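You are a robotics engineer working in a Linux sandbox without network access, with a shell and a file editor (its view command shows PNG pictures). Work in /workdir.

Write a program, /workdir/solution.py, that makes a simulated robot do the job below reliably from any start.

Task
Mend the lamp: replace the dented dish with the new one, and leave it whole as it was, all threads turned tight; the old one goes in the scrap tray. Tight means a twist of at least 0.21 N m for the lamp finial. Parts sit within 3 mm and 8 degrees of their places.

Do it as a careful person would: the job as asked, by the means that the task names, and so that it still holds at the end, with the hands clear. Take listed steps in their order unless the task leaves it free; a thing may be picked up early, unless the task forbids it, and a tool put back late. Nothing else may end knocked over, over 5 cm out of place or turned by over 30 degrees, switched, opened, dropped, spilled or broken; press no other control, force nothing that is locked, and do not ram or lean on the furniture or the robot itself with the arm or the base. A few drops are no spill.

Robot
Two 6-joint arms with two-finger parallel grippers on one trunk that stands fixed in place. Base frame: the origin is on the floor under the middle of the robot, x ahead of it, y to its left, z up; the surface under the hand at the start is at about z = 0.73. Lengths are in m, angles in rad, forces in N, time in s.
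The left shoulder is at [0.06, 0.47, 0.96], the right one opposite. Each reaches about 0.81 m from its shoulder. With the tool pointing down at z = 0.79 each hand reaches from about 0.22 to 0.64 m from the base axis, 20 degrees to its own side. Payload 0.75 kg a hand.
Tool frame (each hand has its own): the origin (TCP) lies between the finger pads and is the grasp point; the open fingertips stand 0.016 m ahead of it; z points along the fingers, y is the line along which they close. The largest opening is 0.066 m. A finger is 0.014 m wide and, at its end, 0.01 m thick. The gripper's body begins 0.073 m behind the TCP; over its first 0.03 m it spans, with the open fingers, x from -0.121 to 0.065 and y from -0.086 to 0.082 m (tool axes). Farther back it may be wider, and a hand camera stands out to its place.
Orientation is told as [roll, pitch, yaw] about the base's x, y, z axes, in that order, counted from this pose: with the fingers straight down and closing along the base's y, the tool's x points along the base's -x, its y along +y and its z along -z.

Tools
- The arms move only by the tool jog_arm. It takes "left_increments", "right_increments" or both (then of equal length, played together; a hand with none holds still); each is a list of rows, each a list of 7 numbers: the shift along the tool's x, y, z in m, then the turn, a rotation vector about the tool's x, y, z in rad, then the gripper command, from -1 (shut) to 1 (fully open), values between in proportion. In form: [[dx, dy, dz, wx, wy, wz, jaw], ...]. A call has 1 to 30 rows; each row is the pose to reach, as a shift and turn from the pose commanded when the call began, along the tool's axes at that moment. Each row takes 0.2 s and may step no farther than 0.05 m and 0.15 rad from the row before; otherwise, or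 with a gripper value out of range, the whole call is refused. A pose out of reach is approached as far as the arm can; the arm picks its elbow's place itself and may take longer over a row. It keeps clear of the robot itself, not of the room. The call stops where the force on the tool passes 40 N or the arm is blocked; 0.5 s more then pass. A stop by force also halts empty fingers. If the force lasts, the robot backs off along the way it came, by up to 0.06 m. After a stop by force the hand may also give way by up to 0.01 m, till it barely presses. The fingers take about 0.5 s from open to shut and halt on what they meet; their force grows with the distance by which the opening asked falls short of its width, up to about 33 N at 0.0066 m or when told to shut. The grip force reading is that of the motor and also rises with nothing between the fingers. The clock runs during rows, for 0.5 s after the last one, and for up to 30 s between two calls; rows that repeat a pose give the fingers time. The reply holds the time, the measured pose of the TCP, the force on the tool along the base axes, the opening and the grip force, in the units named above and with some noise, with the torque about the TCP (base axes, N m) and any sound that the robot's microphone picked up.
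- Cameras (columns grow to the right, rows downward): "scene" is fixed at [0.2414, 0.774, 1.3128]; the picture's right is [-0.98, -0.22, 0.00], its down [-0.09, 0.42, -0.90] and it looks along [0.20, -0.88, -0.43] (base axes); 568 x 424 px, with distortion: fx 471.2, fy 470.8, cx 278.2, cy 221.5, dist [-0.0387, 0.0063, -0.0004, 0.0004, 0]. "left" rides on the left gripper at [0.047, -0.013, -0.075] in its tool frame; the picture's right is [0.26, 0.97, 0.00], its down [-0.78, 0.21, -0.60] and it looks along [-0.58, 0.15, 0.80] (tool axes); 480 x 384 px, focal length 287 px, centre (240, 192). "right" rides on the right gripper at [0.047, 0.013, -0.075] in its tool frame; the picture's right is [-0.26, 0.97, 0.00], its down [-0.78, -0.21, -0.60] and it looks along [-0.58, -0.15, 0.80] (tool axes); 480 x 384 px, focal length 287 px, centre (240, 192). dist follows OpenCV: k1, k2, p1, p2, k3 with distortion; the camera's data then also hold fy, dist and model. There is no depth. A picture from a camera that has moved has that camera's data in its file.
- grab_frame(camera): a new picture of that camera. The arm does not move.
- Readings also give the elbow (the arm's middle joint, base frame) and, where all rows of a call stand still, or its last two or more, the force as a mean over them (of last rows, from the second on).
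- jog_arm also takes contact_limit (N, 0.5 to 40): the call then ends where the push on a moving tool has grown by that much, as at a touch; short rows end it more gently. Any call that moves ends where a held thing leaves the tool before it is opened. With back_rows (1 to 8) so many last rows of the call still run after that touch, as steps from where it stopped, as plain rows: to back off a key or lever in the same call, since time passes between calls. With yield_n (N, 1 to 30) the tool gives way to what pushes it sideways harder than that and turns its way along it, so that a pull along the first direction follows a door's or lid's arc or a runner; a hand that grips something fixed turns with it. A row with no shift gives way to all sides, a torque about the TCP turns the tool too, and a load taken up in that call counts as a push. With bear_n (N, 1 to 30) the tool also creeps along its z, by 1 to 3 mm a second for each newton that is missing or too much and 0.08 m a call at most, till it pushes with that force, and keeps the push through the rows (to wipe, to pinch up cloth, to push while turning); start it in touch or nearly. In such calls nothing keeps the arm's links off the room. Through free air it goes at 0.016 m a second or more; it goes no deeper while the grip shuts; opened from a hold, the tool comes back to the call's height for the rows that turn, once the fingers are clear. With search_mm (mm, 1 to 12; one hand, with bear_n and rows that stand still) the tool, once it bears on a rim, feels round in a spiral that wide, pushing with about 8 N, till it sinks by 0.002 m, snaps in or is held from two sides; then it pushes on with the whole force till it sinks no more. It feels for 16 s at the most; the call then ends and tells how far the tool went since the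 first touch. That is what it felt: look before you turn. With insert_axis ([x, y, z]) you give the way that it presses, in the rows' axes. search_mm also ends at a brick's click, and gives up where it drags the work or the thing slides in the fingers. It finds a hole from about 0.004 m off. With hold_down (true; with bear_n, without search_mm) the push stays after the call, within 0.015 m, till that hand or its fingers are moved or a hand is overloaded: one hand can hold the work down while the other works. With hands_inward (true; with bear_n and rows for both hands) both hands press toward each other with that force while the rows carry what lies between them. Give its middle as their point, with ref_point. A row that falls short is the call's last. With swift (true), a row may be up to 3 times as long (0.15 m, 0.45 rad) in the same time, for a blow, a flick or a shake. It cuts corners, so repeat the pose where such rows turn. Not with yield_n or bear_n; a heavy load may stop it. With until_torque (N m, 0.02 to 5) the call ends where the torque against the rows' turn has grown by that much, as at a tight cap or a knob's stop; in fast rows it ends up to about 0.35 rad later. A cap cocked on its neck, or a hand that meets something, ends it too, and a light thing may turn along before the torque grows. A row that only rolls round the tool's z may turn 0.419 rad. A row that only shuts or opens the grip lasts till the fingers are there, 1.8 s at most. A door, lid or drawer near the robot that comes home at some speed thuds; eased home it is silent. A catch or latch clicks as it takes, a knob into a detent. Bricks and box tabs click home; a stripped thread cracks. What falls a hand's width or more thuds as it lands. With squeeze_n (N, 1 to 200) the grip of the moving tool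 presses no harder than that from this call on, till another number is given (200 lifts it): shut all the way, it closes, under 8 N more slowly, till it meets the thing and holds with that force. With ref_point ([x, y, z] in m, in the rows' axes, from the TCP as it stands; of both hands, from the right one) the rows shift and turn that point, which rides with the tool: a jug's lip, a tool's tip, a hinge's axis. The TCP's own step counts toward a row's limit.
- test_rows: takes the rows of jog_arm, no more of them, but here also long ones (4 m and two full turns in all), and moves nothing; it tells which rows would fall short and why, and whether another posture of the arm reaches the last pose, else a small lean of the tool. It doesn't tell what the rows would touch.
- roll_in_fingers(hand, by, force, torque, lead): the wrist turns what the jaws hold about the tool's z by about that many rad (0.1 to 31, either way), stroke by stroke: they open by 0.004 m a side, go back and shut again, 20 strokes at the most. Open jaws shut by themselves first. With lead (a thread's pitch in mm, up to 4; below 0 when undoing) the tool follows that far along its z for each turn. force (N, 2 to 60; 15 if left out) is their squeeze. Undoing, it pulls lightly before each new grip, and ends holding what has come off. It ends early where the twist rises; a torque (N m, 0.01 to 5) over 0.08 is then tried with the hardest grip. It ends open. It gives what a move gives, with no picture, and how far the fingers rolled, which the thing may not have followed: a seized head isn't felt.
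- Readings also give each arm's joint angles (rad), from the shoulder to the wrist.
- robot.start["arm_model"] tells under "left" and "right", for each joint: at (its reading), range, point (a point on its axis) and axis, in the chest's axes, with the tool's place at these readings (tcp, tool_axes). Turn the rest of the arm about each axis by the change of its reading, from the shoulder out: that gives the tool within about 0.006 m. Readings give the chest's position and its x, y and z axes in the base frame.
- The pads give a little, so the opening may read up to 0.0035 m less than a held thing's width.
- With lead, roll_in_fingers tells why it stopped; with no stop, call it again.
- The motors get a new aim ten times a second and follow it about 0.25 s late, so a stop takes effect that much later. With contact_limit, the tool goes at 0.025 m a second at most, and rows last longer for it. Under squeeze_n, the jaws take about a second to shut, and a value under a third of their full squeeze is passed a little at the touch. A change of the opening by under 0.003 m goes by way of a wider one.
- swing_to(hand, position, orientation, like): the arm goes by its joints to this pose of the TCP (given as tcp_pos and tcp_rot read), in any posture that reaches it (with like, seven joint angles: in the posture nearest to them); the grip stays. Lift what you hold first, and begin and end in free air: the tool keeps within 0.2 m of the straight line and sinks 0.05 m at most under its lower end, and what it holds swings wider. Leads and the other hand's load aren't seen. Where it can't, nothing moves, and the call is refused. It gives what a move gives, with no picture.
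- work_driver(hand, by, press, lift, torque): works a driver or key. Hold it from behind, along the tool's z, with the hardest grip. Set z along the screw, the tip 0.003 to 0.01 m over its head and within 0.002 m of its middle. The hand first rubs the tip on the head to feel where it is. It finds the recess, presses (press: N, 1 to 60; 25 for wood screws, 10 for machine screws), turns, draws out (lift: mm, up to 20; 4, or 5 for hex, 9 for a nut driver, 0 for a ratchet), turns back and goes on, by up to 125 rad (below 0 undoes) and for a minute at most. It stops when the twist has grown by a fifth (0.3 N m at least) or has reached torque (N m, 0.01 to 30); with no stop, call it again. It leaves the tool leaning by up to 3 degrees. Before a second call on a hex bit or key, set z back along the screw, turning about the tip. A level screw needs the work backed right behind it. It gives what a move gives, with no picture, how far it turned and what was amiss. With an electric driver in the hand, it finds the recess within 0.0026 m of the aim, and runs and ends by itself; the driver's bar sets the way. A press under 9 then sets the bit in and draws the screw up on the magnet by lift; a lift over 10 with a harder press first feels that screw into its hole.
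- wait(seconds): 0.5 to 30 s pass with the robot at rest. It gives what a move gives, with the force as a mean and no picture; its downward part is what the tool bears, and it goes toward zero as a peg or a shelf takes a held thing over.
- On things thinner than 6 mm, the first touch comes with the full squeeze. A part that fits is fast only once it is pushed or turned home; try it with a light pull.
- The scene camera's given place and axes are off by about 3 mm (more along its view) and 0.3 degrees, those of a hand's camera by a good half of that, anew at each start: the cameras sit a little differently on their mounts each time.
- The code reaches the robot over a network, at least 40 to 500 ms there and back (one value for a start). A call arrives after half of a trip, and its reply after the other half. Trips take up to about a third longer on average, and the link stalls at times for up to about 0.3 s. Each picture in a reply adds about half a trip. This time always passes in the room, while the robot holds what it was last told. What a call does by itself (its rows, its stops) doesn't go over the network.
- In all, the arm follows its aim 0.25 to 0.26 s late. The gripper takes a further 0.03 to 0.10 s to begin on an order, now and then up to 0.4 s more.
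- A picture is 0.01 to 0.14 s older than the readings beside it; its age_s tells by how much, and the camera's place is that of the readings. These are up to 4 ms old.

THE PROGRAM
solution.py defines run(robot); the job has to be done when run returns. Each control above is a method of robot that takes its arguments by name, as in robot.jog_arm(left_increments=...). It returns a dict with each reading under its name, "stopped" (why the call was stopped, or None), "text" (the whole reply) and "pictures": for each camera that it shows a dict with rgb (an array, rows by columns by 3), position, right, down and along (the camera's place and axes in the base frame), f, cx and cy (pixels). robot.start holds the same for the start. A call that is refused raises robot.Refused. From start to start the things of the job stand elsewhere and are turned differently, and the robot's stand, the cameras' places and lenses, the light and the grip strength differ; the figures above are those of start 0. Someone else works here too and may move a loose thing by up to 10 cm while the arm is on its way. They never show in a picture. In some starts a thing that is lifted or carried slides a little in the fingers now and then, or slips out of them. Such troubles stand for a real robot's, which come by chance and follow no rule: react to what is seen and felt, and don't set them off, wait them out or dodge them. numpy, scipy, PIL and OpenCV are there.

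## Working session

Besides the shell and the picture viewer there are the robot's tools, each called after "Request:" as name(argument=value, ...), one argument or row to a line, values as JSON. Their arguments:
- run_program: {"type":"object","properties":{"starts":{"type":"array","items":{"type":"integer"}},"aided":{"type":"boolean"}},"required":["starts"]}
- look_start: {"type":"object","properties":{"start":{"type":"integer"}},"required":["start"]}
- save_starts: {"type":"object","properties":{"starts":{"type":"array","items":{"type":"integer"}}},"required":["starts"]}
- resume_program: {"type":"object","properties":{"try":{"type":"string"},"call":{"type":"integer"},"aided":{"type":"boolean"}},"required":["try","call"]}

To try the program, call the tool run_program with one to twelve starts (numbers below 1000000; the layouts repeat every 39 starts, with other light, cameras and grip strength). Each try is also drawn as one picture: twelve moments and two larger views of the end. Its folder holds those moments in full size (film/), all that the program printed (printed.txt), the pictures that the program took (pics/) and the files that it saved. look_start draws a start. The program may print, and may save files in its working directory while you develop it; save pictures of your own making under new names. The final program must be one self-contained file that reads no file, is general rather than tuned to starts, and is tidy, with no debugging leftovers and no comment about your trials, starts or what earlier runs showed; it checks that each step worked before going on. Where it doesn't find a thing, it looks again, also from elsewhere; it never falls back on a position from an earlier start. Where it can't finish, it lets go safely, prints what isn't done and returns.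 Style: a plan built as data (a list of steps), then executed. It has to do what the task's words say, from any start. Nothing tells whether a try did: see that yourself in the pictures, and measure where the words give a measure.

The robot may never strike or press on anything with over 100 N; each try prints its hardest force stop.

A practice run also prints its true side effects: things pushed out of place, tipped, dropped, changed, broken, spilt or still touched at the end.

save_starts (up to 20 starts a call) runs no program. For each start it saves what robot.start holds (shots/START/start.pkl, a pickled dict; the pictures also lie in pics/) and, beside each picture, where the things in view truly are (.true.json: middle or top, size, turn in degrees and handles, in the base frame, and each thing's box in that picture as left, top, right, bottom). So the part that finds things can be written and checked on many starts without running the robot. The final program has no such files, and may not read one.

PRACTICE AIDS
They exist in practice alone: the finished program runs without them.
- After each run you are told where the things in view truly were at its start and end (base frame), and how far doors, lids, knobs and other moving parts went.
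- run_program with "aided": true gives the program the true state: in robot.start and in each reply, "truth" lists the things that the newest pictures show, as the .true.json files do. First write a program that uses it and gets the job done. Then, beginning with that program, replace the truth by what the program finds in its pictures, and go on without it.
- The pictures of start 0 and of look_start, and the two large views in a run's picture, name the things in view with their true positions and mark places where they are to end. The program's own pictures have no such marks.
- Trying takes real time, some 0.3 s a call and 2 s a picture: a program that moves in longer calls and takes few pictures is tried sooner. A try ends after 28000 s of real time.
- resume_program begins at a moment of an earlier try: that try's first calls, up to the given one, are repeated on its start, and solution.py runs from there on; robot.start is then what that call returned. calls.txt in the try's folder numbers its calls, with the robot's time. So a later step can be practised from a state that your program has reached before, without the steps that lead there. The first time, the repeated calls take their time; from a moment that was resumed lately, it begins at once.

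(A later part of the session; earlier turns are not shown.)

```bash
cd /workdir; cat dev/src/a_geom.py dev/src/b_shapes.py
```

```text
"""Mend the temple lamp: swap its dented dish for the new one and tighten the finial again.

The hand cameras find each thing by fitting its outline to the picture. The same fit shows how
far the hand leans from what the motors read, so every grip is aimed relative to the thing itself.
Lengths are in m and angles in rad, except in the shape tables (mm, degrees).
"""
from collections import Counter, namedtuple
from functools import lru_cache, partial
from itertools import islice, product

import cv2
import numpy as np
from scipy.spatial.transform import Rotation

MM = 0.001
UP = np.array([0.0, 0.0, 1.0])
TURN = 2 * np.pi


class Trouble(Exception):
    """A step did not work."""


# ---------------------------------------------------------------- geometry

def rot(vector):
    return Rotation.from_rotvec(vector).as_matrix()


def rotvec(matrix):
    return Rotation.from_matrix(matrix).as_rotvec()


def norm(v):
    return np.sqrt(np.einsum('...i,...i', v, v))


def unit(v):
    return v / np.maximum(norm(v), 1e-12)[..., None]


def bearing(v):
    return np.arctan2(v[..., 1], v[..., 0])


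def wrap(angle, period=TURN):
    return (angle + period / 2) % period - period / 2


def turn_onto(a, b):
    """The shortest rotation that takes direction a to direction b."""
    axis = np.cross(a, b)
    return rot(unit(axis) * np.arctan2(norm(axis), a @ b))


class Pose:
    """A place p and axes R (columns). Called on points, it maps them to the outer frame."""

    def __init__(self, p=(0, 0, 0), R=np.eye(3)):
        self.p, self.R = np.array(p, float), np.array(R, float)

    def __call__(self, points):
        return np.asarray(points) @ self.R.T + self.p

    def __matmul__(self, other):
        return Pose(self(other.p), self.R @ other.R)

    def __add__(self, shift):
        return Pose(self.p + shift, self.R)

    @property
    def inv(self):
        return Pose(-self.R.T @ self.p, self.R.T)

    @property
    def z(self):
        return self.R[:, 2]

    @property
    def yaw(self):
        return bearing((turn_onto(self.z, UP) @ self.R)[:, 0])

    def turned(self, R, about):
        return Pose(about + R @ (self.p - about), R @ self.R)

    def toward(self, other, share):
        return Pose(self.p + share * (other.p - self.p), rot(share * rotvec(other.R @ self.R.T)) @ self.R)


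def upright(p, yaw=0.0):
    return Pose(p, rot(yaw * UP))


# ---------------------------------------------------------------- shapes of the things
# edges(eye, step) gives points on the lines that an eye sees, their directions, and the outward
# normal where a line is part of the silhouette. hides(points, rays) tells which points lie behind
# the shape, from samples along their lines of sight. cloud holds points on its surface.

class Lathe:
    """A turned body, from its outline (radius, height), bottom first."""

    def __init__(self, outline, bore=0.0):
        self.outline = np.reshape(outline, (-1, 2)) * MM
        self.bore = bore * MM
        (_, bottom), (_, top) = self.outline[[0, -1]]
        heights = np.r_[self.outline[:, 1], np.arange(bottom, top, 0.012)]
        radii = np.interp(heights, *self.outline.T[::-1])
        self.cloud = np.array([[r * np.cos(a), r * np.sin(a), z]
                               for r, z in zip(radii, heights) for a in np.arange(16) * TURN / 16])

    def edges(self, eye, step):
        line = np.vstack([[self.bore, self.outline[0, 1]], self.outline, [self.bore, self.outline[-1, 1]]])
        sides = np.diff(line, axis=0)
        normals = unit(sides[:, ::-1] * [1, -1])
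        away = norm(eye[:2]) + 1e-9
        rows = [np.zeros((0, 9))]
        for start, side, n in zip(line, sides, normals):
            lever = n[0] * start[0] - n[1] * (eye[2] - start[1])
            if abs(lever) < abs(n[0]) * away:
                count = max(1, round(norm(side) / step))
                grazing = np.arccos(lever / (n[0] * away))
                rows += [[*(start + side * (k + 0.5) / count), angle, *unit(side), 0, *n, 1]
                         for k in range(count) for angle in (-grazing, grazing)]
        corners = list(zip(line[1:-1], normals[:-1], normals[1:]))
        if self.bore:
            inward = np.array([-1, 0])
            corners += [(line[0], inward, normals[0]), (line[-1], normals[-1], inward)]
        for (r, z), below, above in corners:
            if below[0] * above[1] > below[1] * above[0]:
                count = TURN * r / step * (3 if r == self.bore else 1)      # a bore is small but telling
                angles = np.linspace(-np.pi, np.pi, max(8, int(count)), endpoint=False)
                one, two = (n[0] * (away * np.cos(angles) - r) + n[1] * (eye[2] - z) > 0 for n in (below, above))
                ring = np.tile([r, z, 0, 0, 0, 1, *unit(below + above), 0], (len(angles), 1))
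                ring[:, 2], ring[:, 8] = angles, (one != two) & (r > self.bore)
                rows.append(ring[(one != two) | (one & two & (below @ above < 0.6))])
        r, z, angle, along_r, along_z, around, normal_r, normal_z, outer = np.vstack(rows).T[..., None]
        out = np.hstack([np.cos(angle + bearing(eye)), np.sin(angle + bearing(eye)), 0 * angle])
        return (out * r + UP * z, out * along_r + UP * along_z + np.cross(UP, out) * around,
                (out * normal_r + UP * normal_z) * outer)

    def hides(self, points, rays):
        radius = np.interp(rays[..., 2], *self.outline.T[::-1], left=0, right=0)
        return (np.hypot(rays[..., 0], rays[..., 1]) < radius - 0.4 * MM).any(1)


class Bowl:
    """The five-spouted bowl of a dish, from its rim (angle from a spout, radius), its height,
    and its dents (angle, depth, half width)."""

    def __init__(self, rim, height, dents=()):
        self.table = np.reshape(rim, (-1, 2)) * [np.pi / 180, MM]
        self.dents = np.reshape(dents, (-1, 3)) * [np.pi / 180, MM, np.pi / 180]
        self.height = height * MM
        self.cloud = self.rim(np.arange(30) * TURN / 30)

    def rim(self, angle):
        middle, depth, width = self.dents.T
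        dent = np.exp(-0.5 * (wrap(angle[:, None] - middle) / width) ** 2) @ depth
        r = np.interp(np.abs(wrap(angle, SPOUTS)), *self.table.T) - dent
        return np.stack([r * np.cos(angle), r * np.sin(angle), self.height - 0.47 * dent], -1)

    def edges(self, eye, step):
        angle = np.linspace(0, TURN, int(0.25 / step), endpoint=False)
        outer, along = self.rim(angle), unit(self.rim(angle + 0.02) - self.rim(angle - 0.02))
        inner = outer * [0.928, 0.928, 1.02]
        return np.r_[outer, inner], np.r_[along, along], np.r_[np.cross(along, UP), 0 * along]

    def hides(self, points, rays):
        def depth(q):
            share = norm(q[..., :2]) / np.interp(np.abs(wrap(bearing(q), SPOUTS)), *self.table.T)
            floor = self.height * np.maximum((share - 0.45) / 0.55, 0.16)
            return np.minimum(q[..., 2] - floor, self.height - q[..., 2])

        held_in = (depth(points) > -MM) & (points[:, 2] > 7 * MM) & (rays[:, -1, 2] > points[:, 2] + 0.04)
        return (depth(rays) > 0.3 * MM).any(1) & ~held_in


class Tray:
    """A square tray, from its half widths at the bottom and the rim, and its height."""

    def __init__(self, bottom, rim, height):
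        self.rings = ((bottom * MM, 0.0), (rim * MM, height * MM))
        self.cloud = self.edges(UP, 0.015)[0]

    def edges(self, eye, step):
        rows = []
        for out in np.array([[1, 0, 0], [0, 1, 0], [-1, 0, 0], [0, -1, 0]]):
            along, facing = np.cross(UP, out), eye @ out > self.rings[1][0] + 0.1 * eye[2]
            for half, z in self.rings[0 if facing else 1:]:
                rows += [(out * half + along * s + UP * z, along, out * (not (facing and z)))
                         for s in np.arange(0.012 - half, half - 0.012, step)]
        return np.transpose(rows, (1, 0, 2))

    def hides(self, points, rays):
        return np.zeros(len(points), bool)


class Fingers:
    """The straight edges of the two open fingers, in the tool frame."""

    OUTLINE = np.array([[25, 27.8, -55], [9, 0.5, 15.5], [-0.4, -0.2, 14], [-27.3, 7.5, -55]]) * MM
    hides = Tray.hides

    @classmethod
    def corners(cls, width):
        return [(cls.OUTLINE + [0, width / 2, 0]) * [1, side, 1] for side in (-1, 1)]

    def edges(self, eye, step):
        rows = [(a + (b - a) * share, unit(b - a), np.zeros(3))
                for finger in self.corners(OPEN) for a, b in zip(finger, finger[1:])
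                for share in np.linspace(0, 1, int(norm(b - a) / step) + 3)[1:-1]]
        return np.transpose(rows, (1, 0, 2))


OPEN = 0.066          # largest opening of the fingers
SPOUTS = TURN / 5     # angle between two spouts of a dish
BOARD = 0.745         # rough height of the work board
ROD_TIP = 0.203       # above the bottom of the foot
PITCH = 0.001         # of the finial's thread

HUB = Lathe([21.3, 0, 21, 3.5, 11.3, 3.6, 11.2, 14, 12.1, 15, 12.3, 34, 13.1, 35.5, 13.7, 40], 3.5)
RIM = [0, 59, 2.5, 58.2, 5, 56.2, 8, 53.1, 12, 49.5, 18, 47.7, 36, 47.6]
SHAPES = {
    'foot': [Lathe([58, 0, 59, 3.6, 56, 7.4, 50.3, 13.8, 43.7, 20, 35, 26, 22, 31, 15, 34, 12, 37, 15.5, 40, 14, 44]),
             Lathe([3, 44, 3, ROD_TIP / MM])],
    'long stem': [Lathe([14, 0, 15.5, 1.6, 15.6, 4.8, 13.5, 6.5, 9.5, 8, 13.2, 11.8, 14.5, 16, 14.5, 20.6, 13, 24.6,
                         9.5, 29, 13, 33.4, 14.5, 37.4, 14.5, 42, 13.2, 46.2, 9.5, 50, 13.5, 51.5, 15.6, 53.2,
                         15.5, 56.4, 14, 58], 3.5)],
    'dented dish': [HUB, Bowl(RIM, 21.8, [178.5, 5.5, 10.4, 252, 4.6, 8.3, 323.6, 7.9, 13.8])],
    'new dish': [HUB, Bowl(RIM, 21.8)],
    'short stem': [Lathe([14.4, 0, 15.7, 1.4, 15.7, 5.2, 13.5, 6.5, 9.5, 8, 12.5, 10, 13.6, 13, 12.3, 16, 9.4, 18,
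                          12.3, 20, 13.6, 23, 12.5, 26, 9.5, 28, 13.5, 29.5, 15.7, 30.8, 15.7, 34.6, 14.4, 36], 3.5)],
    'collar': [Lathe([14.4, 0, 17.7, 2.3, 20.1, 4.8, 21.5, 8.5, 21.6, 18], 3.5)],
    'finial': [Lathe([14.7, 0, 14.6, 14.2, 7.6, 16.3, 11.3, 19.3, 13, 23, 12.8, 26.9, 10.6, 30.9, 5.5, 34, 8, 35.8,
                      4, 38.1, 4.5, 41.1, 3.1, 47, 0.4, 52])],
    'tray': [Tray(73, 75, 24)],
}

# The pads, 'ahead' of the TCP, take a part at the height 'level', where it is 'width' wide;
# they come to it with the given opening.
Grip = namedtuple('Grip', 'level ahead width opening')
# seat: height of the part's bottom in the lamp; tilts: those at which it rests after a fall;
# grip and fallen_grip: how it is taken when it stands, and when it does not.
Part = namedtuple('Part', 'seat height tilts grip fallen_grip', defaults=[None] * 3)
DISH = Part(0.102, 0.040, [np.pi], Grip(0.037, 0.0, 0.0265, 0.052), Grip(0.001, 0.012, 0.042, 0.056))
PARTS = {
    'foot': Part(0.0, 0.044),
    'long stem': Part(0.044, 0.058),
    'dented dish': DISH,
    'new dish': DISH,
    'short stem': Part(0.142, 0.036, [np.pi / 2],
                       Grip(0.032, -0.006, 0.0296, OPEN), Grip(0.018, 0.009, 0.0285, 0.049)),
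    'collar': Part(0.178, 0.018, [np.pi / 2, np.pi],
                   Grip(0.014, 0.007, 0.0425, OPEN), Grip(0.009, 0.009, 0.0425, 0.061)),
    'finial': Part(0.196, 0.052, [1.745],
                   Grip(0.010, 0.010, 0.0283, OPEN), Grip(0.011, 0.010, 0.0283, 0.047)),
}


def model_of(name):
    """A model is a tuple of (shape, height of its bottom)."""
    return tuple((shape, 0.0) for shape in SHAPES[name])


@lru_cache
def cloud_of(model):
    points = np.vstack([shape.cloud + level * UP for shape, level in model])
    return points[np.unique(np.round(points / 0.012), axis=0, return_index=True)[1]]


def fallen(pose):
    return pose.z[2] < 0.97


def middle(part, pose):
    return pose(PARTS[part].height / 2 * UP)


def lowest(part, pose):
    return min(pose(shape.cloud)[:, 2].min() for shape in SHAPES[part])


def resting(part, R):
    """The pose of a part with these axes that lies on the origin of a level plane."""
    pose = Pose(R=R)
    return pose + -np.r_[middle(part, pose)[:2], lowest(part, pose)]


def fallen_poses(part, place, tilt):
    """All the ways in which a part may lie at a place with this tilt."""
    count = 12 if tilt < 3 else 15 if 'dish' in part else 1
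    return [upright(place, k * TURN / count) @ resting(part, rot([0, tilt, 0])) for k in range(count)]
```

```bash
cd /workdir; cat dev/src/c_vision.py
```

```text
# ---------------------------------------------------------------- finding a shape in a picture

# score: the share of its visible edge points that a fit found; count: how many are visible;
# on_red: the share of its silhouette that stands out from the board; merit: for ranking fits.
Fit = namedtuple('Fit', 'pose score count on_red merit', defaults=(0.0, 0, 0.0, 0.0))


def best_of(fits):
    return max(fits, key=lambda fit: fit.merit)


def sample(image, uv, mode=cv2.INTER_LINEAR):
    grid = np.clip(uv, -9, 9999).astype(np.float32).reshape(len(uv), -1, 2)
    return cv2.remap(image, grid, None, mode).reshape(uv.shape[:-1] + image.shape[2:])


def doubled(normals):
    """Directions as (cos, sin) of twice their angle, so that opposite ones are alike."""
    return np.stack([normals[:, 0] ** 2 - normals[:, 1] ** 2, 2 * normals[:, 0] * normals[:, 1]], 1)


def uncertainty(pose, pivot, shift, lean=0.002, spin=0.002, aim=0.0):
    """Covariance of a pose's (shift, turn): its own, and that of the camera's aim about the pivot."""
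    own = np.diag(np.r_[np.broadcast_to(shift, 3), lean, lean, spin] ** 2)
    lever = np.r_[np.cross(np.eye(3), pose.p - pivot).T, np.eye(3)]
    return own + lever @ lever.T * aim ** 2


class Picture:
    """A hand camera's picture, as maps of its edges and of the board's red."""

    def __init__(self, shot, tool, mount):
        self.rgb, self.tool, self.camera = shot['rgb'], tool, tool @ mount
        self.f, self.centre = shot['f'], np.array([shot['cx'], shot['cy']]) - 0.5
        smooth = cv2.GaussianBlur(self.rgb.astype(np.float32), (0, 0), 0.8)
        gx, gy = (cv2.Sobel(smooth, -1, *order) / 8 for order in ((1, 0), (0, 1)))
        xx, yy, xy = (gx * gx).sum(2), (gy * gy).sum(2), (gx * gy).sum(2)
        self.tensor = np.dstack([xx - yy, 2 * xy, xx + yy])
        self.field = self.tensor[..., :2] / (self.tensor[..., 2:] + 60)
        self.red = np.clip((np.log(smooth + 8) @ np.float32([1, -2, 1]) - 0.15) / 0.35, 0, 1)
        self.colour = np.log(cv2.blur(smooth, (3, 3)) + 23)
        self.free = np.zeros(xx.shape, np.uint8)
        self.free[3:-3, 3:-3] = 1

    def project(self, points):
        local = (points - self.camera.p) @ self.camera.R
        return local[..., :2] / np.maximum(local[..., 2:], 0.005) * self.f + self.centre

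    def shows(self, uv):
        return sample(self.free, uv, cv2.INTER_NEAREST) > 0

    def cover(self, uv):
        """Leaves the region around these picture points out of all later fits."""
        hull = cv2.convexHull(np.round(uv).astype(np.int32))
        cv2.fillPoly(self.free, [hull], 0)
        cv2.polylines(self.free, [hull], True, 0, 7)

    def cover_fingers(self, width):
        for corners in Fingers.corners(width):
            a, b, c, d = self.project(self.tool(corners))
            self.cover(np.array([b + 900 * unit(a - b), b, c, c + 900 * unit(d - c)]))

    def cover_thing(self, model, pose):
        points = pose(np.vstack([shape.cloud + level * UP for shape, level in model]))
        if ((points - self.camera.p) @ self.camera.z).min() > 0.01:
            self.cover(self.project(points))

    def outline(self, model, pose, spacing=3.0):
        """The model's visible edges in its own frame: rows of point, direction, normal, shape number."""
        eye = pose.inv(self.camera.p)
        rows = []
        for number, (shape, level) in enumerate(model):
            step = spacing * norm(eye - (level + 0.02) * UP) / self.f
            points, along, outward = shape.edges(eye - level * UP, step)
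            rows.append(np.c_[points + level * UP, along, outward, np.full(len(points), number)])
        edges = np.vstack(rows)
        rays = edges[:, None, :3] + unit(eye - edges[:, None, :3]) * np.linspace(0.04, 0.42, 45)[:, None] ** 2
        for shape, level in model:
            seen = ~shape.hides(edges[:, :3] - level * UP, rays - level * UP)
            edges, rays = edges[seen], rays[seen]
        return edges

    def lines(self, edges, pose):
        """The edge points in space, in the picture, and their outward normals in the picture."""
        points = pose(edges[:, :3])
        uv = self.project(points)
        along, outward = (self.project(points + 1e-4 * edges[:, k:k + 3] @ pose.R.T) - uv for k in (3, 6))
        normals = unit(along)[:, ::-1] * [1, -1]
        return points, uv, normals * np.where((outward * normals).sum(1) < 0, -1, 1)[:, None]

    def match(self, edges, pose, reach):
        """For each edge point: how a step of the pose moves it, how far along its normal the picture has
        that edge, how surely, how much redder it is outside, and whether the point is in view."""
        points, uv, normals = self.lines(edges, pose)
        offsets = np.arange(-reach - 1, reach + 1.1, 0.5)
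        across = uv[:, None] + offsets[:, None] * normals[:, None]
        tensor = sample(self.tensor, across)
        strength = np.sqrt(np.maximum(2 * (tensor[..., :2] * doubled(normals)[:, None]).sum(2) - tensor[..., 2], 0))
        outside, inside = (sample(self.red, across + side * normals[:, None]) for side in (2.5, -2.5))
        redder = (outside - inside) * edges[:, 6:9].any(1)[:, None]
        merit = ((1 + 0.8 * redder) * strength / (strength + 12) * np.exp(-0.5 * (offsets / reach) ** 2))[:, 1:-1]
        merit *= (strength[:, 1:-1] >= strength[:, :-2]) & (strength[:, 1:-1] > strength[:, 2:])
        each, best = np.arange(len(uv)), merit.argmax(1) + 1
        before, peak, after = (strength[each, best + k] for k in (-1, 0, 1))
        offset = offsets[best] + np.clip((before - after) / np.minimum(before - 2 * peak + after, -1e-6), -1, 1) / 4
        sure = (merit.max(1) > 0) * peak ** 2 / (peak ** 2 + 40) * np.minimum(1 + 0.8 * redder[each, best], 1)
        slope = np.c_[normals * self.f, -(normals * (uv - self.centre)).sum(1)] @ self.camera.R.T
        slope /= np.maximum((points - self.camera.p) @ self.camera.z, 0.005)[:, None]
        return np.c_[slope, np.cross(points - pose.p, slope)], offset, sure, redder[each, best], self.shows(uv)

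    def refine(self, model, pose, prior, spread, rounds=((8, 6), (4, 3, 2), (2, 2))):
        """Robust Gauss-Newton fit of the pose; spread is its covariance around the prior."""
        stiffness = np.linalg.inv(spread)
        for reaches in rounds:
            edges = self.outline(model, pose)
            if len(edges) < 8:
                return Fit(pose)
            for reach in reaches:
                jacobian, offset, sure, redder, shown = self.match(edges, pose, reach)
                drift = np.r_[pose.p - prior.p, rotvec(pose.R @ prior.R.T)]
                step = np.zeros(6)
                for _ in range(4):
                    weight = 0.25 * shown * sure / ((reach / 3) ** 2 + (offset - jacobian @ step) ** 2)
                    step = np.linalg.solve(jacobian.T * weight @ jacobian + stiffness,
                                           jacobian.T @ (weight * offset) - stiffness @ drift)
                pose = Pose(pose.p + step[:3], rot(step[3:]) @ pose.R)
        good = shown * sure * np.exp(-0.5 * ((offset - jacobian @ step) / 0.9) ** 2)
        count, silhouette = int(shown.sum()), (shown & edges[:, 6:9].any(1)).sum()
        return Fit(pose, good.sum() / max(count, 1), count, good @ redder / max(silhouette, 1),
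                   good @ (1 + 0.8 * redder) - 0.25 * count)

    def search(self, model, priors, spread, tries=4000, keep=4):
        """Tries many poses around the priors on blurred edge maps, then refines the best few."""
        fields = [cv2.GaussianBlur(self.field * self.free[..., None], (0, 0), blur) for blur in (5, 3.5, 2.5)]
        random, root = np.random.default_rng(0), np.linalg.cholesky(spread)
        hopefuls = []
        for prior in priors:
            edges = self.outline(model, prior, 6.0)
            if len(edges) < 8:
                continue
            edges = edges[::len(edges) // 160 + 1]
            points, _, normals = self.lines(edges, prior)
            best = np.zeros((1, 6))
            for field, count, width in zip(fields, (tries, tries // 3, tries // 4), (1, 0.25, 0.1)):
                steps = best[np.arange(count) % len(best)] + width * random.normal(size=(count, 6)) @ root.T
                steps = np.r_[best, steps]
                uv = self.project((points - prior.p) @ rot(-steps[:, 3:]) + prior.p + steps[:, None, :3])
                score = (sample(field, uv) * doubled(normals)).sum(2).mean(1)
                order = np.argsort(-score)[:40]
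                best = steps[order]
            tried = []
            for k in order:
                if all(norm(uv[k] - uv[other]).mean() > 6 for other in tried):
                    tried.append(k)
                    hopefuls.append((score[k], Pose(prior.p + steps[k, :3], rot(steps[k, 3:]) @ prior.R), prior))
        hopefuls.sort(key=lambda h: -h[0])
        fits = [self.refine(model, pose, prior, spread) for _, pose, prior in hopefuls[:keep]]
        return best_of(fits + [self.refine(model, priors[0], priors[0], spread, ((4, 3), (2, 2)))])
```

```bash
cd /workdir; cat dev/src/d_arm.py
```

```text
# ---------------------------------------------------------------- moving an arm
# Joints: heading, rise of the upper arm, bend of the elbow, forearm roll, wrist pitch, hand roll.

LOWEST = np.array([-2.2, 0.19, 0.1, -2.2, 0.28, -2.95])
HIGHEST = np.array([2.2, 2.6, 2.6, 2.2, 2.12, 2.95])
FINGERS_DOWN = np.diag([-1.0, 1.0, -1.0])
LAST_RESORT = 200     # a pose that costs this much leaves only a few millimetres round the hand


def euler(axes, angles):
    return Rotation.from_euler(axes, angles).as_matrix()


def camera_pose(shot):
    return Pose(shot['position'], rot(rotvec(np.transpose([shot['right'], shot['down'], shot['along']]))))


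class Arm:
    """One arm. Its poses are those of the true hand, as far as its camera has shown them."""

    def __init__(self, robot, side):
        self.robot, self.side = robot, side
        model = robot.start['arm_model'][side]
        shoulder, elbow, wrist = np.array(model['point'])[[1, 3, 5]]
        self.shoulder = shoulder + robot.start['chest position']
        self.upper, self.fore, self.hand = norm(elbow - shoulder), norm(wrist - elbow), norm(model['tcp'] - wrist)
        self.true_turn = np.eye(3)      # from the hand's axes as read to its true axes
        self.turns = {}                 # the same, as last seen at each thing
        self.ways = np.zeros(6)         # at which end of its play each joint stands
        self.jaw = 1.0
        self.load = self.load_pose = None
        self.note(robot.start)
        self.given_mount = self.mount = self.as_read.inv @ camera_pose(robot.start['pictures'][side])

    def note(self, reply):
        self.reply = reply
        self.as_read = Pose(self.read('tcp_pos'), euler('xyz', self.read('tcp_rot')) @ FINGERS_DOWN)

    def read(self, name):
        return np.array(self.reply[f'{self.side}_{name}'])

    @property
    def tool(self):
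        return Pose(self.as_read.p, self.true_turn @ self.as_read.R)

    @property
    def lean(self):
        return np.arccos(min(-self.tool.z[2], 1))

    @property
    def q(self):
        return self.solve(self.tool)[0]

    def recall(self, thing):
        """The hand's error changes with the posture, so a return to a thing goes by what was seen there."""
        self.true_turn = self.turns.get(thing, self.true_turn)

    def heading_to(self, point):
        return bearing(point - self.shoulder)

    def solve(self, pose):
        """The joints for a pose, and how far the arm could still stretch there."""
        R = self.true_turn.T @ pose.R
        wrist = pose.p - self.hand * R[:, 2] - self.shoulder
        a, b, c = self.upper, self.fore, norm(wrist)
        bend = np.arccos(np.clip((c * c - a * a - b * b) / (2 * a * b), -1, 1))
        rise = np.arctan2(wrist[2], norm(wrist[:2])) + np.arctan2(b * np.sin(bend), a + b * np.cos(bend))
        M = euler('ZY', [bearing(wrist), np.pi / 2 - rise + bend]).T @ R
        hand = bearing(M[:, 2]), np.arccos(np.clip(M[2, 2], -1, 1)), bearing(M[2] * [-1, 1, 0])
        return np.array([bearing(wrist), rise, bend, *hand]), a + b - c

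    def reaches(self, pose, spare=0.005):
        q, stretch = self.solve(pose)
        return stretch >= spare and (q > LOWEST).all() and (q < HIGHEST).all()

    def links(self, q):
        """Elbow, wrist, TCP and hand axes (as read) for rows of joints."""
        heading, rise, bend = np.atleast_2d(q).T[:3]
        upper = euler('ZY', np.c_[heading, np.pi / 2 - rise])
        fore = euler('ZY', np.c_[heading, np.pi / 2 - rise + bend])
        R = fore @ euler('ZYZ', np.atleast_2d(q)[:, 3:])
        elbow = self.shoulder + self.upper * upper[..., 2]
        wrist = elbow + self.fore * fore[..., 2]
        return elbow, wrist, wrist + self.hand * R[..., 2], R

    def within_reach(self, pose):
        """The pose, with the fingers tipped outward as far as it takes to reach it."""
        sideways = rot(self.heading_to(pose.p) * UP)[:, 1]
        for tip in np.arange(0, 1.0, 0.03):
            tipped = pose.turned(rot(-tip * sideways), pose.p)
            if self.solve(tipped)[1] >= 0.008:
                break
        return tipped

    def boxes(self, width=None):
        """Boxes in the tool frame (lowest and highest corner) that hold the hand, from the fingertips back."""
        half = (width or self.read('width')) / 2
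        return np.array([[[-0.009, -half - 0.012, 0.0], [0.009, half + 0.012, 0.016]],
                         [[-0.018, -half - 0.02, -0.03], [0.018, half + 0.02, 0.0]],
                         [[-0.03, -half - 0.03, -0.073], [0.03, half + 0.03, -0.03]],
                         [[-0.121, -0.088, -0.14], [0.067, 0.088, -0.073]],
                         [[-0.05, -0.05, -0.24], [0.05, 0.05, -0.14]]])

    def body(self):
        """Points on this arm, for the other one to keep away from."""
        (elbow,), (wrist,), _, _ = self.links(self.q)
        corners = [np.where([k & 1, k & 2, k & 4], high, low) for low, high in self.boxes() for k in range(8)]
        return np.vstack([np.linspace(self.shoulder, elbow, 7), np.linspace(elbow, wrist, 7), self.tool(corners)])

    def gaps(self, q, obstacles, width=None):
        """For rows of joints, the least distance to the obstacles (rows of point and radius).
        Fingers that are set round a part, with this width, need less room than on the way."""
        elbow, wrist, tcp, R = self.links(q)
        R = self.true_turn @ R
        points, radius = obstacles[:, :3], obstacles[:, 3]
        local = (points - tcp[:, None]) @ R
        gaps = [norm(np.maximum(np.maximum(low - local, local - high), 0)) for low, high in self.boxes(width)]
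        gaps[:2] = [np.minimum(gap + 0.01, 6 * gap) if width else gap - 0.004 for gap in gaps[:2]]
        axis, offset = unit(wrist - elbow)[:, None], points - elbow[:, None]
        gaps.append(norm(offset - axis * np.clip((offset * axis).sum(2), 0, self.fore)[..., None]) - 0.04)
        if self.load:
            local = self.load_pose.inv(local)
            girth = max(norm(shape.cloud[:, :2]).max() for shape in SHAPES[self.load])
            half = PARTS[self.load].height / 2
            gaps.append(np.hypot(np.maximum(norm(local[..., :2]) - girth, 0),
                                 np.maximum(np.abs(local[..., 2] - half) - half, 0)))
        body = np.array([[x, y, -0.073] for x in (-0.121, 0.067) for y in (-0.088, 0.088)])
        lowest = (tcp[:, 2:] + R[:, 2] @ body.T).min(1)
        return np.minimum((np.min(gaps, 0) - radius).min(1), lowest - BOARD)

    def jog(self, rows, **options):
        rows = [[*map(float, row), self.jaw] for row in rows]
        self.note(self.robot.jog_arm(**{self.side + '_increments': rows}, **options))
        stopped = self.reply['stopped']
        if stopped and 'left the tool' in stopped and self.jaw == -1:
            raise Trouble(f'the {self.load or "part"} slipped out of the fingers')
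        return stopped

    def aim_for(self, q):
        """A joint trails its aim by its play. The shoulder's play and sag grow with the arm's lever."""
        lever = self.upper * np.cos(q[1]) + self.fore * np.cos(q[1] - q[2])
        play, sag = np.array([[2, 1.5 + 22 * lever, 5.5, 4, 4, 3], [0, 40 * lever, 0, 0, 0, 0]]) / 1000
        return q + self.ways * play + sag

    def follow(self, path, pace=1.0, relax=False, **options):
        """Goes through rows of joints, aiming beyond each by the joints' play. Returns why it stopped.
        With relax, the aim comes back to the middle of the play at the end, so that nothing creeps on."""
        fine = [self.q]
        for q in path:
            _, _, tcp, R = self.links(np.linspace(fine[-1], q, 9))
            shift = norm(np.diff(tcp, axis=0)).max() / 0.03
            turn = norm(rotvec(R[1:] @ R[:-1].transpose(0, 2, 1))).max() / 0.095
            fine += list(np.linspace(fine[-1], q, int(8 * max(shift, turn) / pace) + 2)[1:])
        for first in range(1, len(fine), 26):
            last = self.q
            aims = [self.aim_for(last)]
            for q in fine[first:first + 26]:
                self.ways = np.where(np.abs(q - last) > 0.0008, np.sign(q - last), self.ways)
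                aims.append(self.aim_for(q))
                last = q
            if relax and last is fine[-1]:
                self.ways = np.zeros(6)
                aims += [aims[-1]] * 2 + [self.aim_for(last)] * 2
            _, _, tcp, R = self.links(aims)
            stopped = self.jog(np.c_[(tcp[1:] - tcp[0]) @ R[0], rotvec(R[0].T @ R[1:])], **options)
            if stopped and not options:
                raise Trouble(f'the {self.side} arm was stopped: {stopped}')
            if stopped:
                return stopped
        return None

    def move(self, goal, pace=0.6, relax=True):
        """Moves the TCP on a straight line."""
        start = self.tool
        count = int(norm(goal.p - start.p) / (0.025 * pace)) + 1
        path = [self.solve(self.within_reach(start.toward(goal, (k + 1) / count)))[0] for k in range(count)]
        if np.abs(np.diff([self.q, *path], axis=0)).max() > 2:
            raise Trouble(f'the {self.side} wrist cannot turn that way')
        self.follow(path, pace, relax)

    def settle(self, goal, within=(0.001, 0.001, 0.0015)):
        """Moves there, and again until the hand has arrived within these limits along its axes."""
        for attempt in range(8):
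            miss = goal.inv @ self.tool
            if norm(miss.p / within) < 1 + 0.1 * attempt and norm(rotvec(miss.R)) < 0.015:
                break
            self.move(goal)

    def travel(self, goal, obstacles):
        """Goes to a pose by the shortest way that keeps clear of the obstacles."""
        ends, ample = (self.q, self.solve(goal)[0]), 0.033 if self.load else 0.05
        if not self.reaches(goal, 0.002):
            raise Trouble(f'the {self.side} hand cannot reach {goal.p.round(3)}')

        def raised(pose, height, pull):
            inward = -rot(self.heading_to(pose.p) * UP)[:, 0]
            via = self.within_reach(pose + max(height - pose.p[2], 0) * UP + pull * inward)
            return np.clip(self.solve(via)[0], LOWEST, HIGHEST)

        def cost(route):
            legs = list(zip(route, route[1:]))
            path = np.vstack([np.linspace(a, b, int(np.abs(b - a)[:5].max() / 0.03 + abs(b - a)[5] / 0.15) + 2)
                              for a, b in legs])
            gaps = self.gaps(path, obstacles)
            _, _, tcp, _ = self.links(path)
            steps = norm(np.diff(tcp, axis=0)) + 0.03 * np.abs(np.diff(path[:, 5]))
            blocked = gaps.min() < min(0.012, gaps[0] - 0.003, gaps[-1] - 0.003)
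            return 100 * blocked + steps @ (1 + (np.maximum(ample - gaps[1:], 0) / 0.01) ** 2), gaps.min()

        least, gap = cost(ends)
        route = ends
        if gap < 0.8 * ample:
            for height in (0.0, max(self.tool.p[2], goal.p[2]) + 0.01, 0.9, 0.97, 1.04, 1.1):
                for pull in (0.0, 0.08, 0.18):
                    one, two = raised(self.tool, height, pull), raised(goal, height, pull)
                    for vias in ([one], [two], [one, two]):
                        price = cost([ends[0], *vias, ends[1]])[0]
                        if price < least:
                            least, route = price, [ends[0], *vias, ends[1]]
        if least >= 100:
            raise Trouble(f'the {self.side} hand has no free way to {goal.p.round(3)}')
        self.follow(route[1:], relax=True)

    def strain(self, poses, obstacles, spare=0.005, width=None):
        """For each pose, how cramped and contorted the arm is there; infinite where it will not do."""
        solved = [self.solve(pose) for pose in poses]
        q, stretch = (np.array(column) for column in zip(*solved))
        possible = (stretch > spare) & (q > LOWEST).all(1) & (q < HIGHEST).all(1)
        gaps = np.zeros(len(q))
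        if possible.any():
            gaps[possible] = self.gaps(q[possible], obstacles, width)
        twist, pitch, roll = np.abs(q[:, 3:].T)
        costs = 60 * np.maximum(0.045 - gaps, 0) + 15 * np.maximum(0.03 - stretch, 0)
        costs += 0.3 * twist + 2 * np.maximum(0.55 - pitch, 0) + 0.1 * roll + 2 * (roll > 2.7)
        return np.where(gaps > 0.002, costs + (gaps < 0.012) * LAST_RESORT * (16 - gaps / MM), np.inf)

    def roll(self, by, step=0.38, **options):
        """Turns the hand about its own z. Returns why it stopped."""
        count = int(abs(by) / step) + 1
        self.ways[5] = np.sign(by)
        return self.jog([[0, 0, 0, 0, 0, by * (k + 1) / count] for k in range(count)], **options)

    def nudge(self, by, axis, **options):
        """A small turn about the z of a pose in the tool frame. It makes no allowance for play,
        which would drag a held thing."""
        step = axis @ upright([0, 0, 0], by) @ axis.inv
        self.jog([np.r_[step.p, rotvec(step.R)]], **options)

    def tug(self, shift):
        """Shifts the aim by a few millimetres. The joints are soft, so this pulls gently on a held thing."""
        self.jog([np.r_[shift @ self.as_read.R, 0, 0, 0]])

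    def open(self, width=OPEN):
        """Opens the fingers, after taking off any downward push that would make the hand sink."""
        push = self.read('wrist_force')[2] - 4
        if push > 0 and self.jaw == -1:
            self.tug(min(push, 15) * MM * UP)
            self.ways = np.zeros(6)
        self.jaw = 2 * width / OPEN - 1
        self.jog([np.zeros(6)])

    def shut(self, force):
        self.jaw = -1.0
        self.jog([np.zeros(6)], squeeze_n=force)

    def holds(self, grip):
        return abs(self.read('width') - grip.width) < 0.004

    def pressing(self, force):
        """The options for a move in which the hand bears straight down with this force."""
        return dict(bear_n=force, insert_axis=(-self.as_read.R[2]).tolist())

    def press_down(self, force, depth, **options):
        """Lowers the hand by about this depth, or until it bears on something."""
        self.jog(np.zeros((int(depth / 0.004) + 1, 6)), **self.pressing(force), **options)

    def twist(self):
        """The torque with which the hand turns about its own z."""
        return -self.read('wrist_torque') @ self.tool.z

    def picture(self, covered=True):
        shot = self.robot.grab_frame(camera=self.side)['pictures'][self.side]
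        self.as_read = camera_pose(shot) @ self.given_mount.inv
        picture = Picture(shot, self.tool, self.mount)
        if covered:
            self.cover_hand(picture)
        return picture

    def cover_hand(self, picture):
        picture.cover_fingers(self.read('width'))
        if self.load:
            picture.cover_thing(model_of(self.load), self.tool @ self.load_pose)
```

```bash
cd /workdir; cat dev/src/e_job.py
```

```text
# ---------------------------------------------------------------- what is where

CELL = 0.005
GRID = np.stack(np.meshgrid(np.arange(0.1, 0.85, CELL), np.arange(-0.7, 0.6, CELL), [0.0], indexing='ij'), -1)[:, :, 0]
# Hand poses for an overview (x, y to the arm's own side, z, outward lean), and for waiting.
OVERVIEWS = [(0.25, 0.17, 1.17, -0.12), (0.35, 0.17, 1.17, 0.12), (0.3, 0.34, 1.15, 0.0), (0.43, 0.14, 1.1, 0.2)]
REST = (0.27, 0.42, 1.12, 0.0)
# Radius and height of the patch that a standing thing makes on the red board.
PATCH = {'lamp': (0.057, 0.005), 'tray': (0.08, 0.02), 'new dish': (0.052, 0.022), 'dented dish': (0.052, 0.022),
         'short stem': (0.018, 0.02), 'collar': (0.021, 0.015), 'finial': (0.017, 0.02)}
# What a fit needs in a search of the whole board: score, on_red and merit.
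CONVINCING = {'lamp': (0.45, 0.0, 30), 'tray': (0.62, 0.45, 25), 'new dish': (0.45, 0.2, 25),
              'dented dish': (0.4, 0.0, 25), **dict.fromkeys(['short stem', 'collar', 'finial'], (0.5, -1, 22))}
SURE, FAIR = 0.45, 0.36     # the score of a fit near a known place that ends the search, and the least that will do
# Scopes of such a fit: how far the thing may have shifted, how far the hand's aim may be off,
# and whether the thing may have turned.
SAME, NEAR, WIDE = (0.003, 0.012, False), (0.012, 0.035, False), (0.02, 0.035, True)
HEADINGS = np.arange(30) * TURN / 30
THREAD = 6 * TURN     # of the finial, from tight to free
SLOPE = 0.4           # the tilt of a part that stands in a dish


def hand_pose(p, heading, lean):
    """Fingers down, leaning toward the heading, and closing across it."""
    return Pose(p, euler('ZY', [heading, np.pi - lean]))


def cheapest(choices, costs, what, limit=LAST_RESORT):
    if np.min(costs, initial=np.inf) >= limit:
        raise Trouble(f'there is no way to {what}')
    return choices[int(np.argmin(costs))]


def disc(radius):
    size = 2 * round(radius / CELL) + 1
    return cv2.getStructuringElement(cv2.MORPH_ELLIPSE, (size, size)).astype(np.float32)


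def ring_sum(image, inner, outer):
    return cv2.filter2D(image, -1, disc(outer)) - (inner > 0) * cv2.filter2D(image, -1, disc(inner))


class Bench:
    """The two arms, and what their cameras have shown."""

    def __init__(self, robot):
        self.left, self.right = self.arms = Arm(robot, 'left'), Arm(robot, 'right')
        self.stack = ['foot', 'long stem', 'dented dish', 'short stem', 'collar', 'finial']
        self.at = {}                                  # the lamp, the tray and the loose parts
        self.board = np.zeros(GRID.shape[:2], np.uint8)
        self.taken = np.zeros_like(self.board)        # where something unknown lies on the board
        self.astray = set()                           # parts that have had a fall, and may lie any way
        self.yaws = {}                                # how each part was turned on the lamp
        self.undone = 0.0                             # how far the finial is unscrewed

    def other(self, arm):
        return self.right if arm is self.left else self.left

    def model(self, name):
        if name != 'lamp':
            return model_of(name)
        return tuple((shape, self.level(part)) for part in self.stack for shape in SHAPES[part])

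    def level(self, part):
        return PARTS[part].seat + (part == 'finial') * np.clip(self.undone, 0, THREAD) / TURN * PITCH

    def seat(self, part):
        return self.at['lamp'] + self.level(part) * UP

    def home(self, part):
        """The thing that a part belongs to just now, and the part's own pose."""
        return ('lamp', self.seat(part)) if part in self.stack else (part, self.at[part])

    def solids(self, ignore=None):
        """Rows of point and radius on all that stands on the board, the card behind it and the robot's deck."""
        across = np.arange(-0.6, 0.6, 0.04)
        clouds = [[[0.165, y, z] for y in across for z in (0.77, 0.82)]]
        clouds += [pose(cloud_of(self.model(name))) for name, pose in self.at.items() if name != ignore]
        if self.board.any():
            far_edge = GRID[self.board > 0][:, 0].max()
            clouds.append([[far_edge + 0.01 + 0.5 * z, y, BOARD + z] for y in across for z in np.arange(0, 0.3, 0.04)])
        return np.pad(np.vstack(clouds), ((0, 0), (0, 1)))

    def travel(self, arm, goal):
        other = np.pad(self.other(arm).body(), ((0, 0), (0, 1)), constant_values=0.045)
        arm.travel(goal, np.r_[self.solids(), other])

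    def fit(self, picture, name, guess, shift, aim, any_way=False):
        """Fits a thing near the guess; with any_way, however it may be turned."""
        if any_way and name in self.astray:
            rough = self.fit_astray(picture, name, guess, lowest(name, guess), shift, aim)
            return best_of([rough, self.fit_astray(picture, name, rough.pose, lowest(name, guess), 0.003, 0.012)])
        if fallen(guess):
            return self.fit_fallen(picture, name, [guess], shift, aim)
        return self.fit_standing(picture, name, guess, shift, aim, any_way)

    def fit_astray(self, picture, part, guess, ground, shift, aim):
        place = np.r_[middle(part, guess)[:2], ground]
        stands = self.fit_standing(picture, part, upright(place), shift, aim, True)
        tilts = PARTS[part].tilts + [SLOPE] * bool(ground > BOARD + 0.05)
        lies = best_of(self.fit_fallen(picture, part, fallen_poses(part, place, tilt), shift, aim) for tilt in tilts)
        return lies if fallen(lies.pose) and lies.merit > 1.05 * stands.merit else stands

    def fit_fallen(self, picture, part, guesses, shift, aim):
        half = Pose(PARTS[part].height / 2 * UP)
        priors = [guess @ half for guess in guesses]
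        spread = uncertainty(priors[0], picture.tool.p, shift, 0.12, 0.15, aim)
        fit = picture.search([(shape, -half.p[2]) for shape in SHAPES[part]], priors, spread, keep=8)
        return fit._replace(pose=fit.pose @ half.inv)

    def fit_standing(self, picture, name, guess, shift, aim, any_yaw):
        model = self.model(name)
        kinds = [type(shape) for shape, _ in model]
        period = SPOUTS if Bowl in kinds else TURN / 4 if Tray in kinds else 0.0
        yaws = np.arange(6) * period / 6 if any_yaw and period else [0.0]
        spread = uncertainty(guess, picture.tool.p, shift, spin=0.08 if period else 0.002, aim=aim)
        priors = [upright(guess.p, guess.yaw + yaw) for yaw in yaws]
        fits = [picture.search(model, priors, spread, 4000 if len(priors) == 1 else 1500)]
        if fits[0].score > 0.3 and any(shape in SHAPES['dented dish'][1:] for shape, _ in model):
            for k in range(1, 5):
                pose = fits[0].pose @ upright([0, 0, 0], k * SPOUTS)
                fits.append(picture.refine(model, pose, upright(guess.p, pose.yaw), spread, ((4, 3, 2), (2, 2))))
        return best_of(fits)

    def level_hand(self, arm, picture, fit):
        """A thing stands upright, so what lean it seems to have is the hand's. Returns its true pose."""
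        level = turn_onto(fit.pose.z, UP)
        arm.true_turn = level @ arm.true_turn
        picture.tool, picture.camera = (pose.turned(level, picture.tool.p) for pose in (picture.tool, picture.camera))
        return fit.pose.turned(level, picture.tool.p)

    def accept(self, arm, picture, name, fit):
        self.at[name] = fit.pose if fallen(fit.pose) else self.level_hand(arm, picture, fit)
        arm.turns[name] = arm.true_turn

    def look(self, arm, name, picture=None, scopes=(NEAR, WIDE)):
        """Looks for a thing at its known place, in ever wider scopes, and notes exactly where it is."""
        picture, fits = picture or arm.picture(), []
        for shift, aim, any_way in scopes:
            fits.append(self.fit(picture, name, self.at[name], [shift, shift, min(shift, 0.006)], aim, any_way))
            if fits[-1].score > SURE and fits[-1].count >= 40:
                break
        else:
            fits = [fit for fit in fits if fit.score > FAIR and fit.merit > 40]
        if fits:
            self.accept(arm, picture, name, best_of(fits))
        return bool(fits)

    def look_again(self, arm, name, picture=None):
        return self.look(arm, name, picture, (SAME, NEAR, WIDE))

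    def top_view(self, picture, height):
        """The picture laid on a level plane: where it shows red, and where it shows anything."""
        uv = picture.project(GRID + height * UP)
        return sample(picture.red, uv), picture.shows(uv).astype(np.float32)

    def board_view(self, picture):
        """Where the picture shows the bare board, and where it shows something that is not a known thing."""
        for name, pose in self.at.items():
            picture.cover_thing(self.model(name), pose)
        red, seen = self.top_view(picture, BOARD)
        return [cv2.morphologyEx(np.uint8(kind * seen), cv2.MORPH_OPEN, np.uint8(disc(size)))
                for kind, size in ((red > 0.6, 0.01), (red < 0.25, 0.005))]

    def patches(self, picture, name):
        """How much each cell looks like the place of a large thing: not red, but with red all round."""
        radius, height = PATCH[name]
        red, seen = self.top_view(picture, BOARD + height)

        def share(image, inner, outer):
            return ring_sum(image * seen, inner, outer) / (ring_sum(seen, inner, outer) + 0.1 * disc(outer).sum())

        likely = share(1 - red, 0, 0.85 * radius) * share(red, 1.15 * radius, 1.15 * radius + 0.02)
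        for other, pose in self.at.items():
            if other not in (name, 'tray') and name != 'tray':
                likely[norm((GRID - pose.p)[..., :2]) < PATCH[other][0]] = 0
        return likely

    def specks(self, picture, part):
        """How much each cell looks like the place of a small part: unlike all round it, and no darker.
        Other things are left out, unless the part would show in them."""
        for name, pose in self.at.items():
            if name not in (part, 'tray') and not (part == 'collar' and 'dish' in name):
                picture.cover_thing(self.model(name), pose)
        uv = picture.project(GRID + (BOARD + PATCH[part][1]) * UP)
        colour, seen = sample(picture.colour, uv), picture.shows(uv).astype(np.float32)

        def mean(image, inner, outer):
            return ring_sum(image * seen[..., None], inner, outer) / (ring_sum(seen, inner, outer) + 0.001)[..., None]

        inside, around = mean(colour, 0, 0.01), mean(colour, 0.025, 0.04)
        mottle = np.sqrt(np.maximum(mean(colour ** 2, 0.025, 0.04) - around ** 2, 0).sum(2))
        likely = 0.2 * norm(inside - around) / (mottle + 0.4) * (inside[..., 1] > around[..., 1] - 0.2)
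        likely *= ring_sum(seen, 0, 0.01) / disc(0.01).sum() * (ring_sum(seen, 0.025, 0.04) > 0.2 * disc(0.04).sum())
        return likely * cv2.dilate(self.board, np.uint8(disc(0.06)))

    def spot(self, picture, name):
        """Searches a whole picture for a thing on the board. Returns its fit, or None."""
        radius = PATCH[name][0]
        likely = self.patches(picture, name) if radius > 0.03 else self.specks(picture, name)
        fits = []
        for _ in range(3):
            place = GRID.reshape(-1, 3)[likely.argmax()]
            if likely.max() < 0.2:
                break
            likely[norm(GRID - place) < max(radius, 0.035)] = 0
            fit = self.fit(picture, name, upright(place + BOARD * UP), [0.008, 0.008, 0.006], 0.035, any_way=True)
            if all(np.greater((fit.score, fit.on_red, fit.merit), CONVINCING[name])):
                fits.append(fit)
        return best_of(fits) if fits else None

    def overlook(self, arm, name):
        """A pose from which the hand's camera has the whole of a thing in view."""
        cloud = self.at[name](cloud_of(self.model(name)))
        place = (cloud.min(0) + cloud.max(0)) / 2
        aim = arm.mount((0.18 + 0.9 * norm(cloud - place).max()) * unit(np.array([0, -0.28, 1])))
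        hands = [hand_pose([0, 0, 0], heading, lean) for lean in (0.0, 0.2, 0.4, 0.7) for heading in HEADINGS]
        poses = [hand + (place - hand(aim)) for hand in hands]
        costs = arm.strain(poses, self.solids()) + 3 * (1 + np.array([hand.z[2] for hand in hands]))
        others = self.solids(name)[:, :3]
        for k in np.flatnonzero(np.isfinite(costs)):
            sight_line = np.linspace(place, poses[k](arm.mount.p), 10)[2:]
            costs[k] += 100 * max(0.04 - norm(sight_line[:, None] - others).min(), 0)
        return cheapest(poses, costs, f'look at the {name}')

    def go_to(self, arm, view):
        x, y, z, lean = view
        goal = arm.within_reach(hand_pose([x, np.sign(arm.shoulder[1]) * y, z], 0.0, lean))
        if norm(goal.p - arm.tool.p) > 0.02:
            self.travel(arm, goal)

    def call(self, arm):
        """Makes room for this arm."""
        self.go_to(self.other(arm), REST)
        return arm

    def nearest(self, place):
        """The arm nearer to a place; the right one in doubt, as it has more room for parts."""
        left, right = (norm(place - arm.shoulder) for arm in self.arms)
        return self.left if left < right - 0.025 else self.right

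    def sight(self, arm, name):
        """Searches a new picture for a thing, and notes where it is."""
        picture = arm.picture()
        fit = self.spot(picture, name)
        if fit:
            self.accept(arm, picture, name, fit)
        return bool(fit)

    def inspect(self, arm, part):
        """Takes a close look at a part that may lie any way. If it is not there, its place is unknown."""
        try:
            self.travel(self.call(arm), self.overlook(arm, part))
            if self.look(arm, part, scopes=[WIDE]):
                return True
        except Trouble as trouble:
            print(f'Could not inspect the {part}: {trouble}')
        del self.at[part]
        return False

    def find(self, arm, name):
        """Searches for a thing that is not where it was, from one viewpoint after another."""
        for seeker, view in [(arm, None), *product((arm, self.other(arm)), OVERVIEWS)]:
            if view:
                self.go_to(self.call(seeker), view)
            if self.sight(seeker, name):
                if name not in self.astray or self.inspect(self.nearest(self.at[name].p), name):
                    self.call(arm)
                    return
        if name in PARTS:
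            self.at.pop(name, None)
        raise Trouble(f'the {name} is nowhere to be seen')

    def calibrate(self, arm, picture):
        """Finds the camera's true place on the hand from the fingers in its picture."""
        fit = picture.search([(Fingers(), 0.0)], [picture.tool], np.eye(6) * 0.002 ** 2)
        if fit.score > SURE:
            arm.mount = fit.pose.inv @ picture.camera
            picture.camera = picture.tool @ arm.mount

    def survey(self):
        """Finds the lamp, the new dish, the tray and the free parts of the board."""
        merits = {'lamp': 0, 'tray': 0, 'new dish': 0}
        for arm in self.arms:
            arm.move(arm.tool + max(1.1 - arm.tool.p[2], 0.005) * UP)
        for arm in sorted(self.arms, key=lambda arm: abs(arm.tool.p[1])):
            if abs(arm.tool.p[1]) < 0.17:
                self.go_to(arm, OVERVIEWS[0])
        pictures = []
        for view in OVERVIEWS:
            if len(pictures) >= 4 and all(merits.values()):
                break
            for arm in self.arms:
                self.go_to(arm, view)
                picture = arm.picture(covered=False)
                pictures.append(picture)
                self.calibrate(arm, picture)
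                picture.cover_fingers(OPEN)
                for name in merits:
                    fit = self.spot(picture, name)
                    if fit and fit.merit > merits[name]:
                        merits[name] = fit.merit
                        self.accept(arm, picture, name, fit)
                    elif fit:
                        self.level_hand(arm, picture, fit)
        if not all(merits.values()):
            raise Trouble('not found: ' + ', '.join(name for name in merits if not merits[name]))
        bare, other = np.max([self.board_view(picture) for picture in pictures], axis=0)
        _, patches, sizes, _ = cv2.connectedComponentsWithStats(bare)
        bare *= sizes[patches, cv2.CC_STAT_AREA] * CELL ** 2 > 0.01
        cv2.fillConvexPoly(self.board, cv2.convexHull(cv2.findNonZero(bare)), 1)
        self.taken = other * (1 - bare)
```

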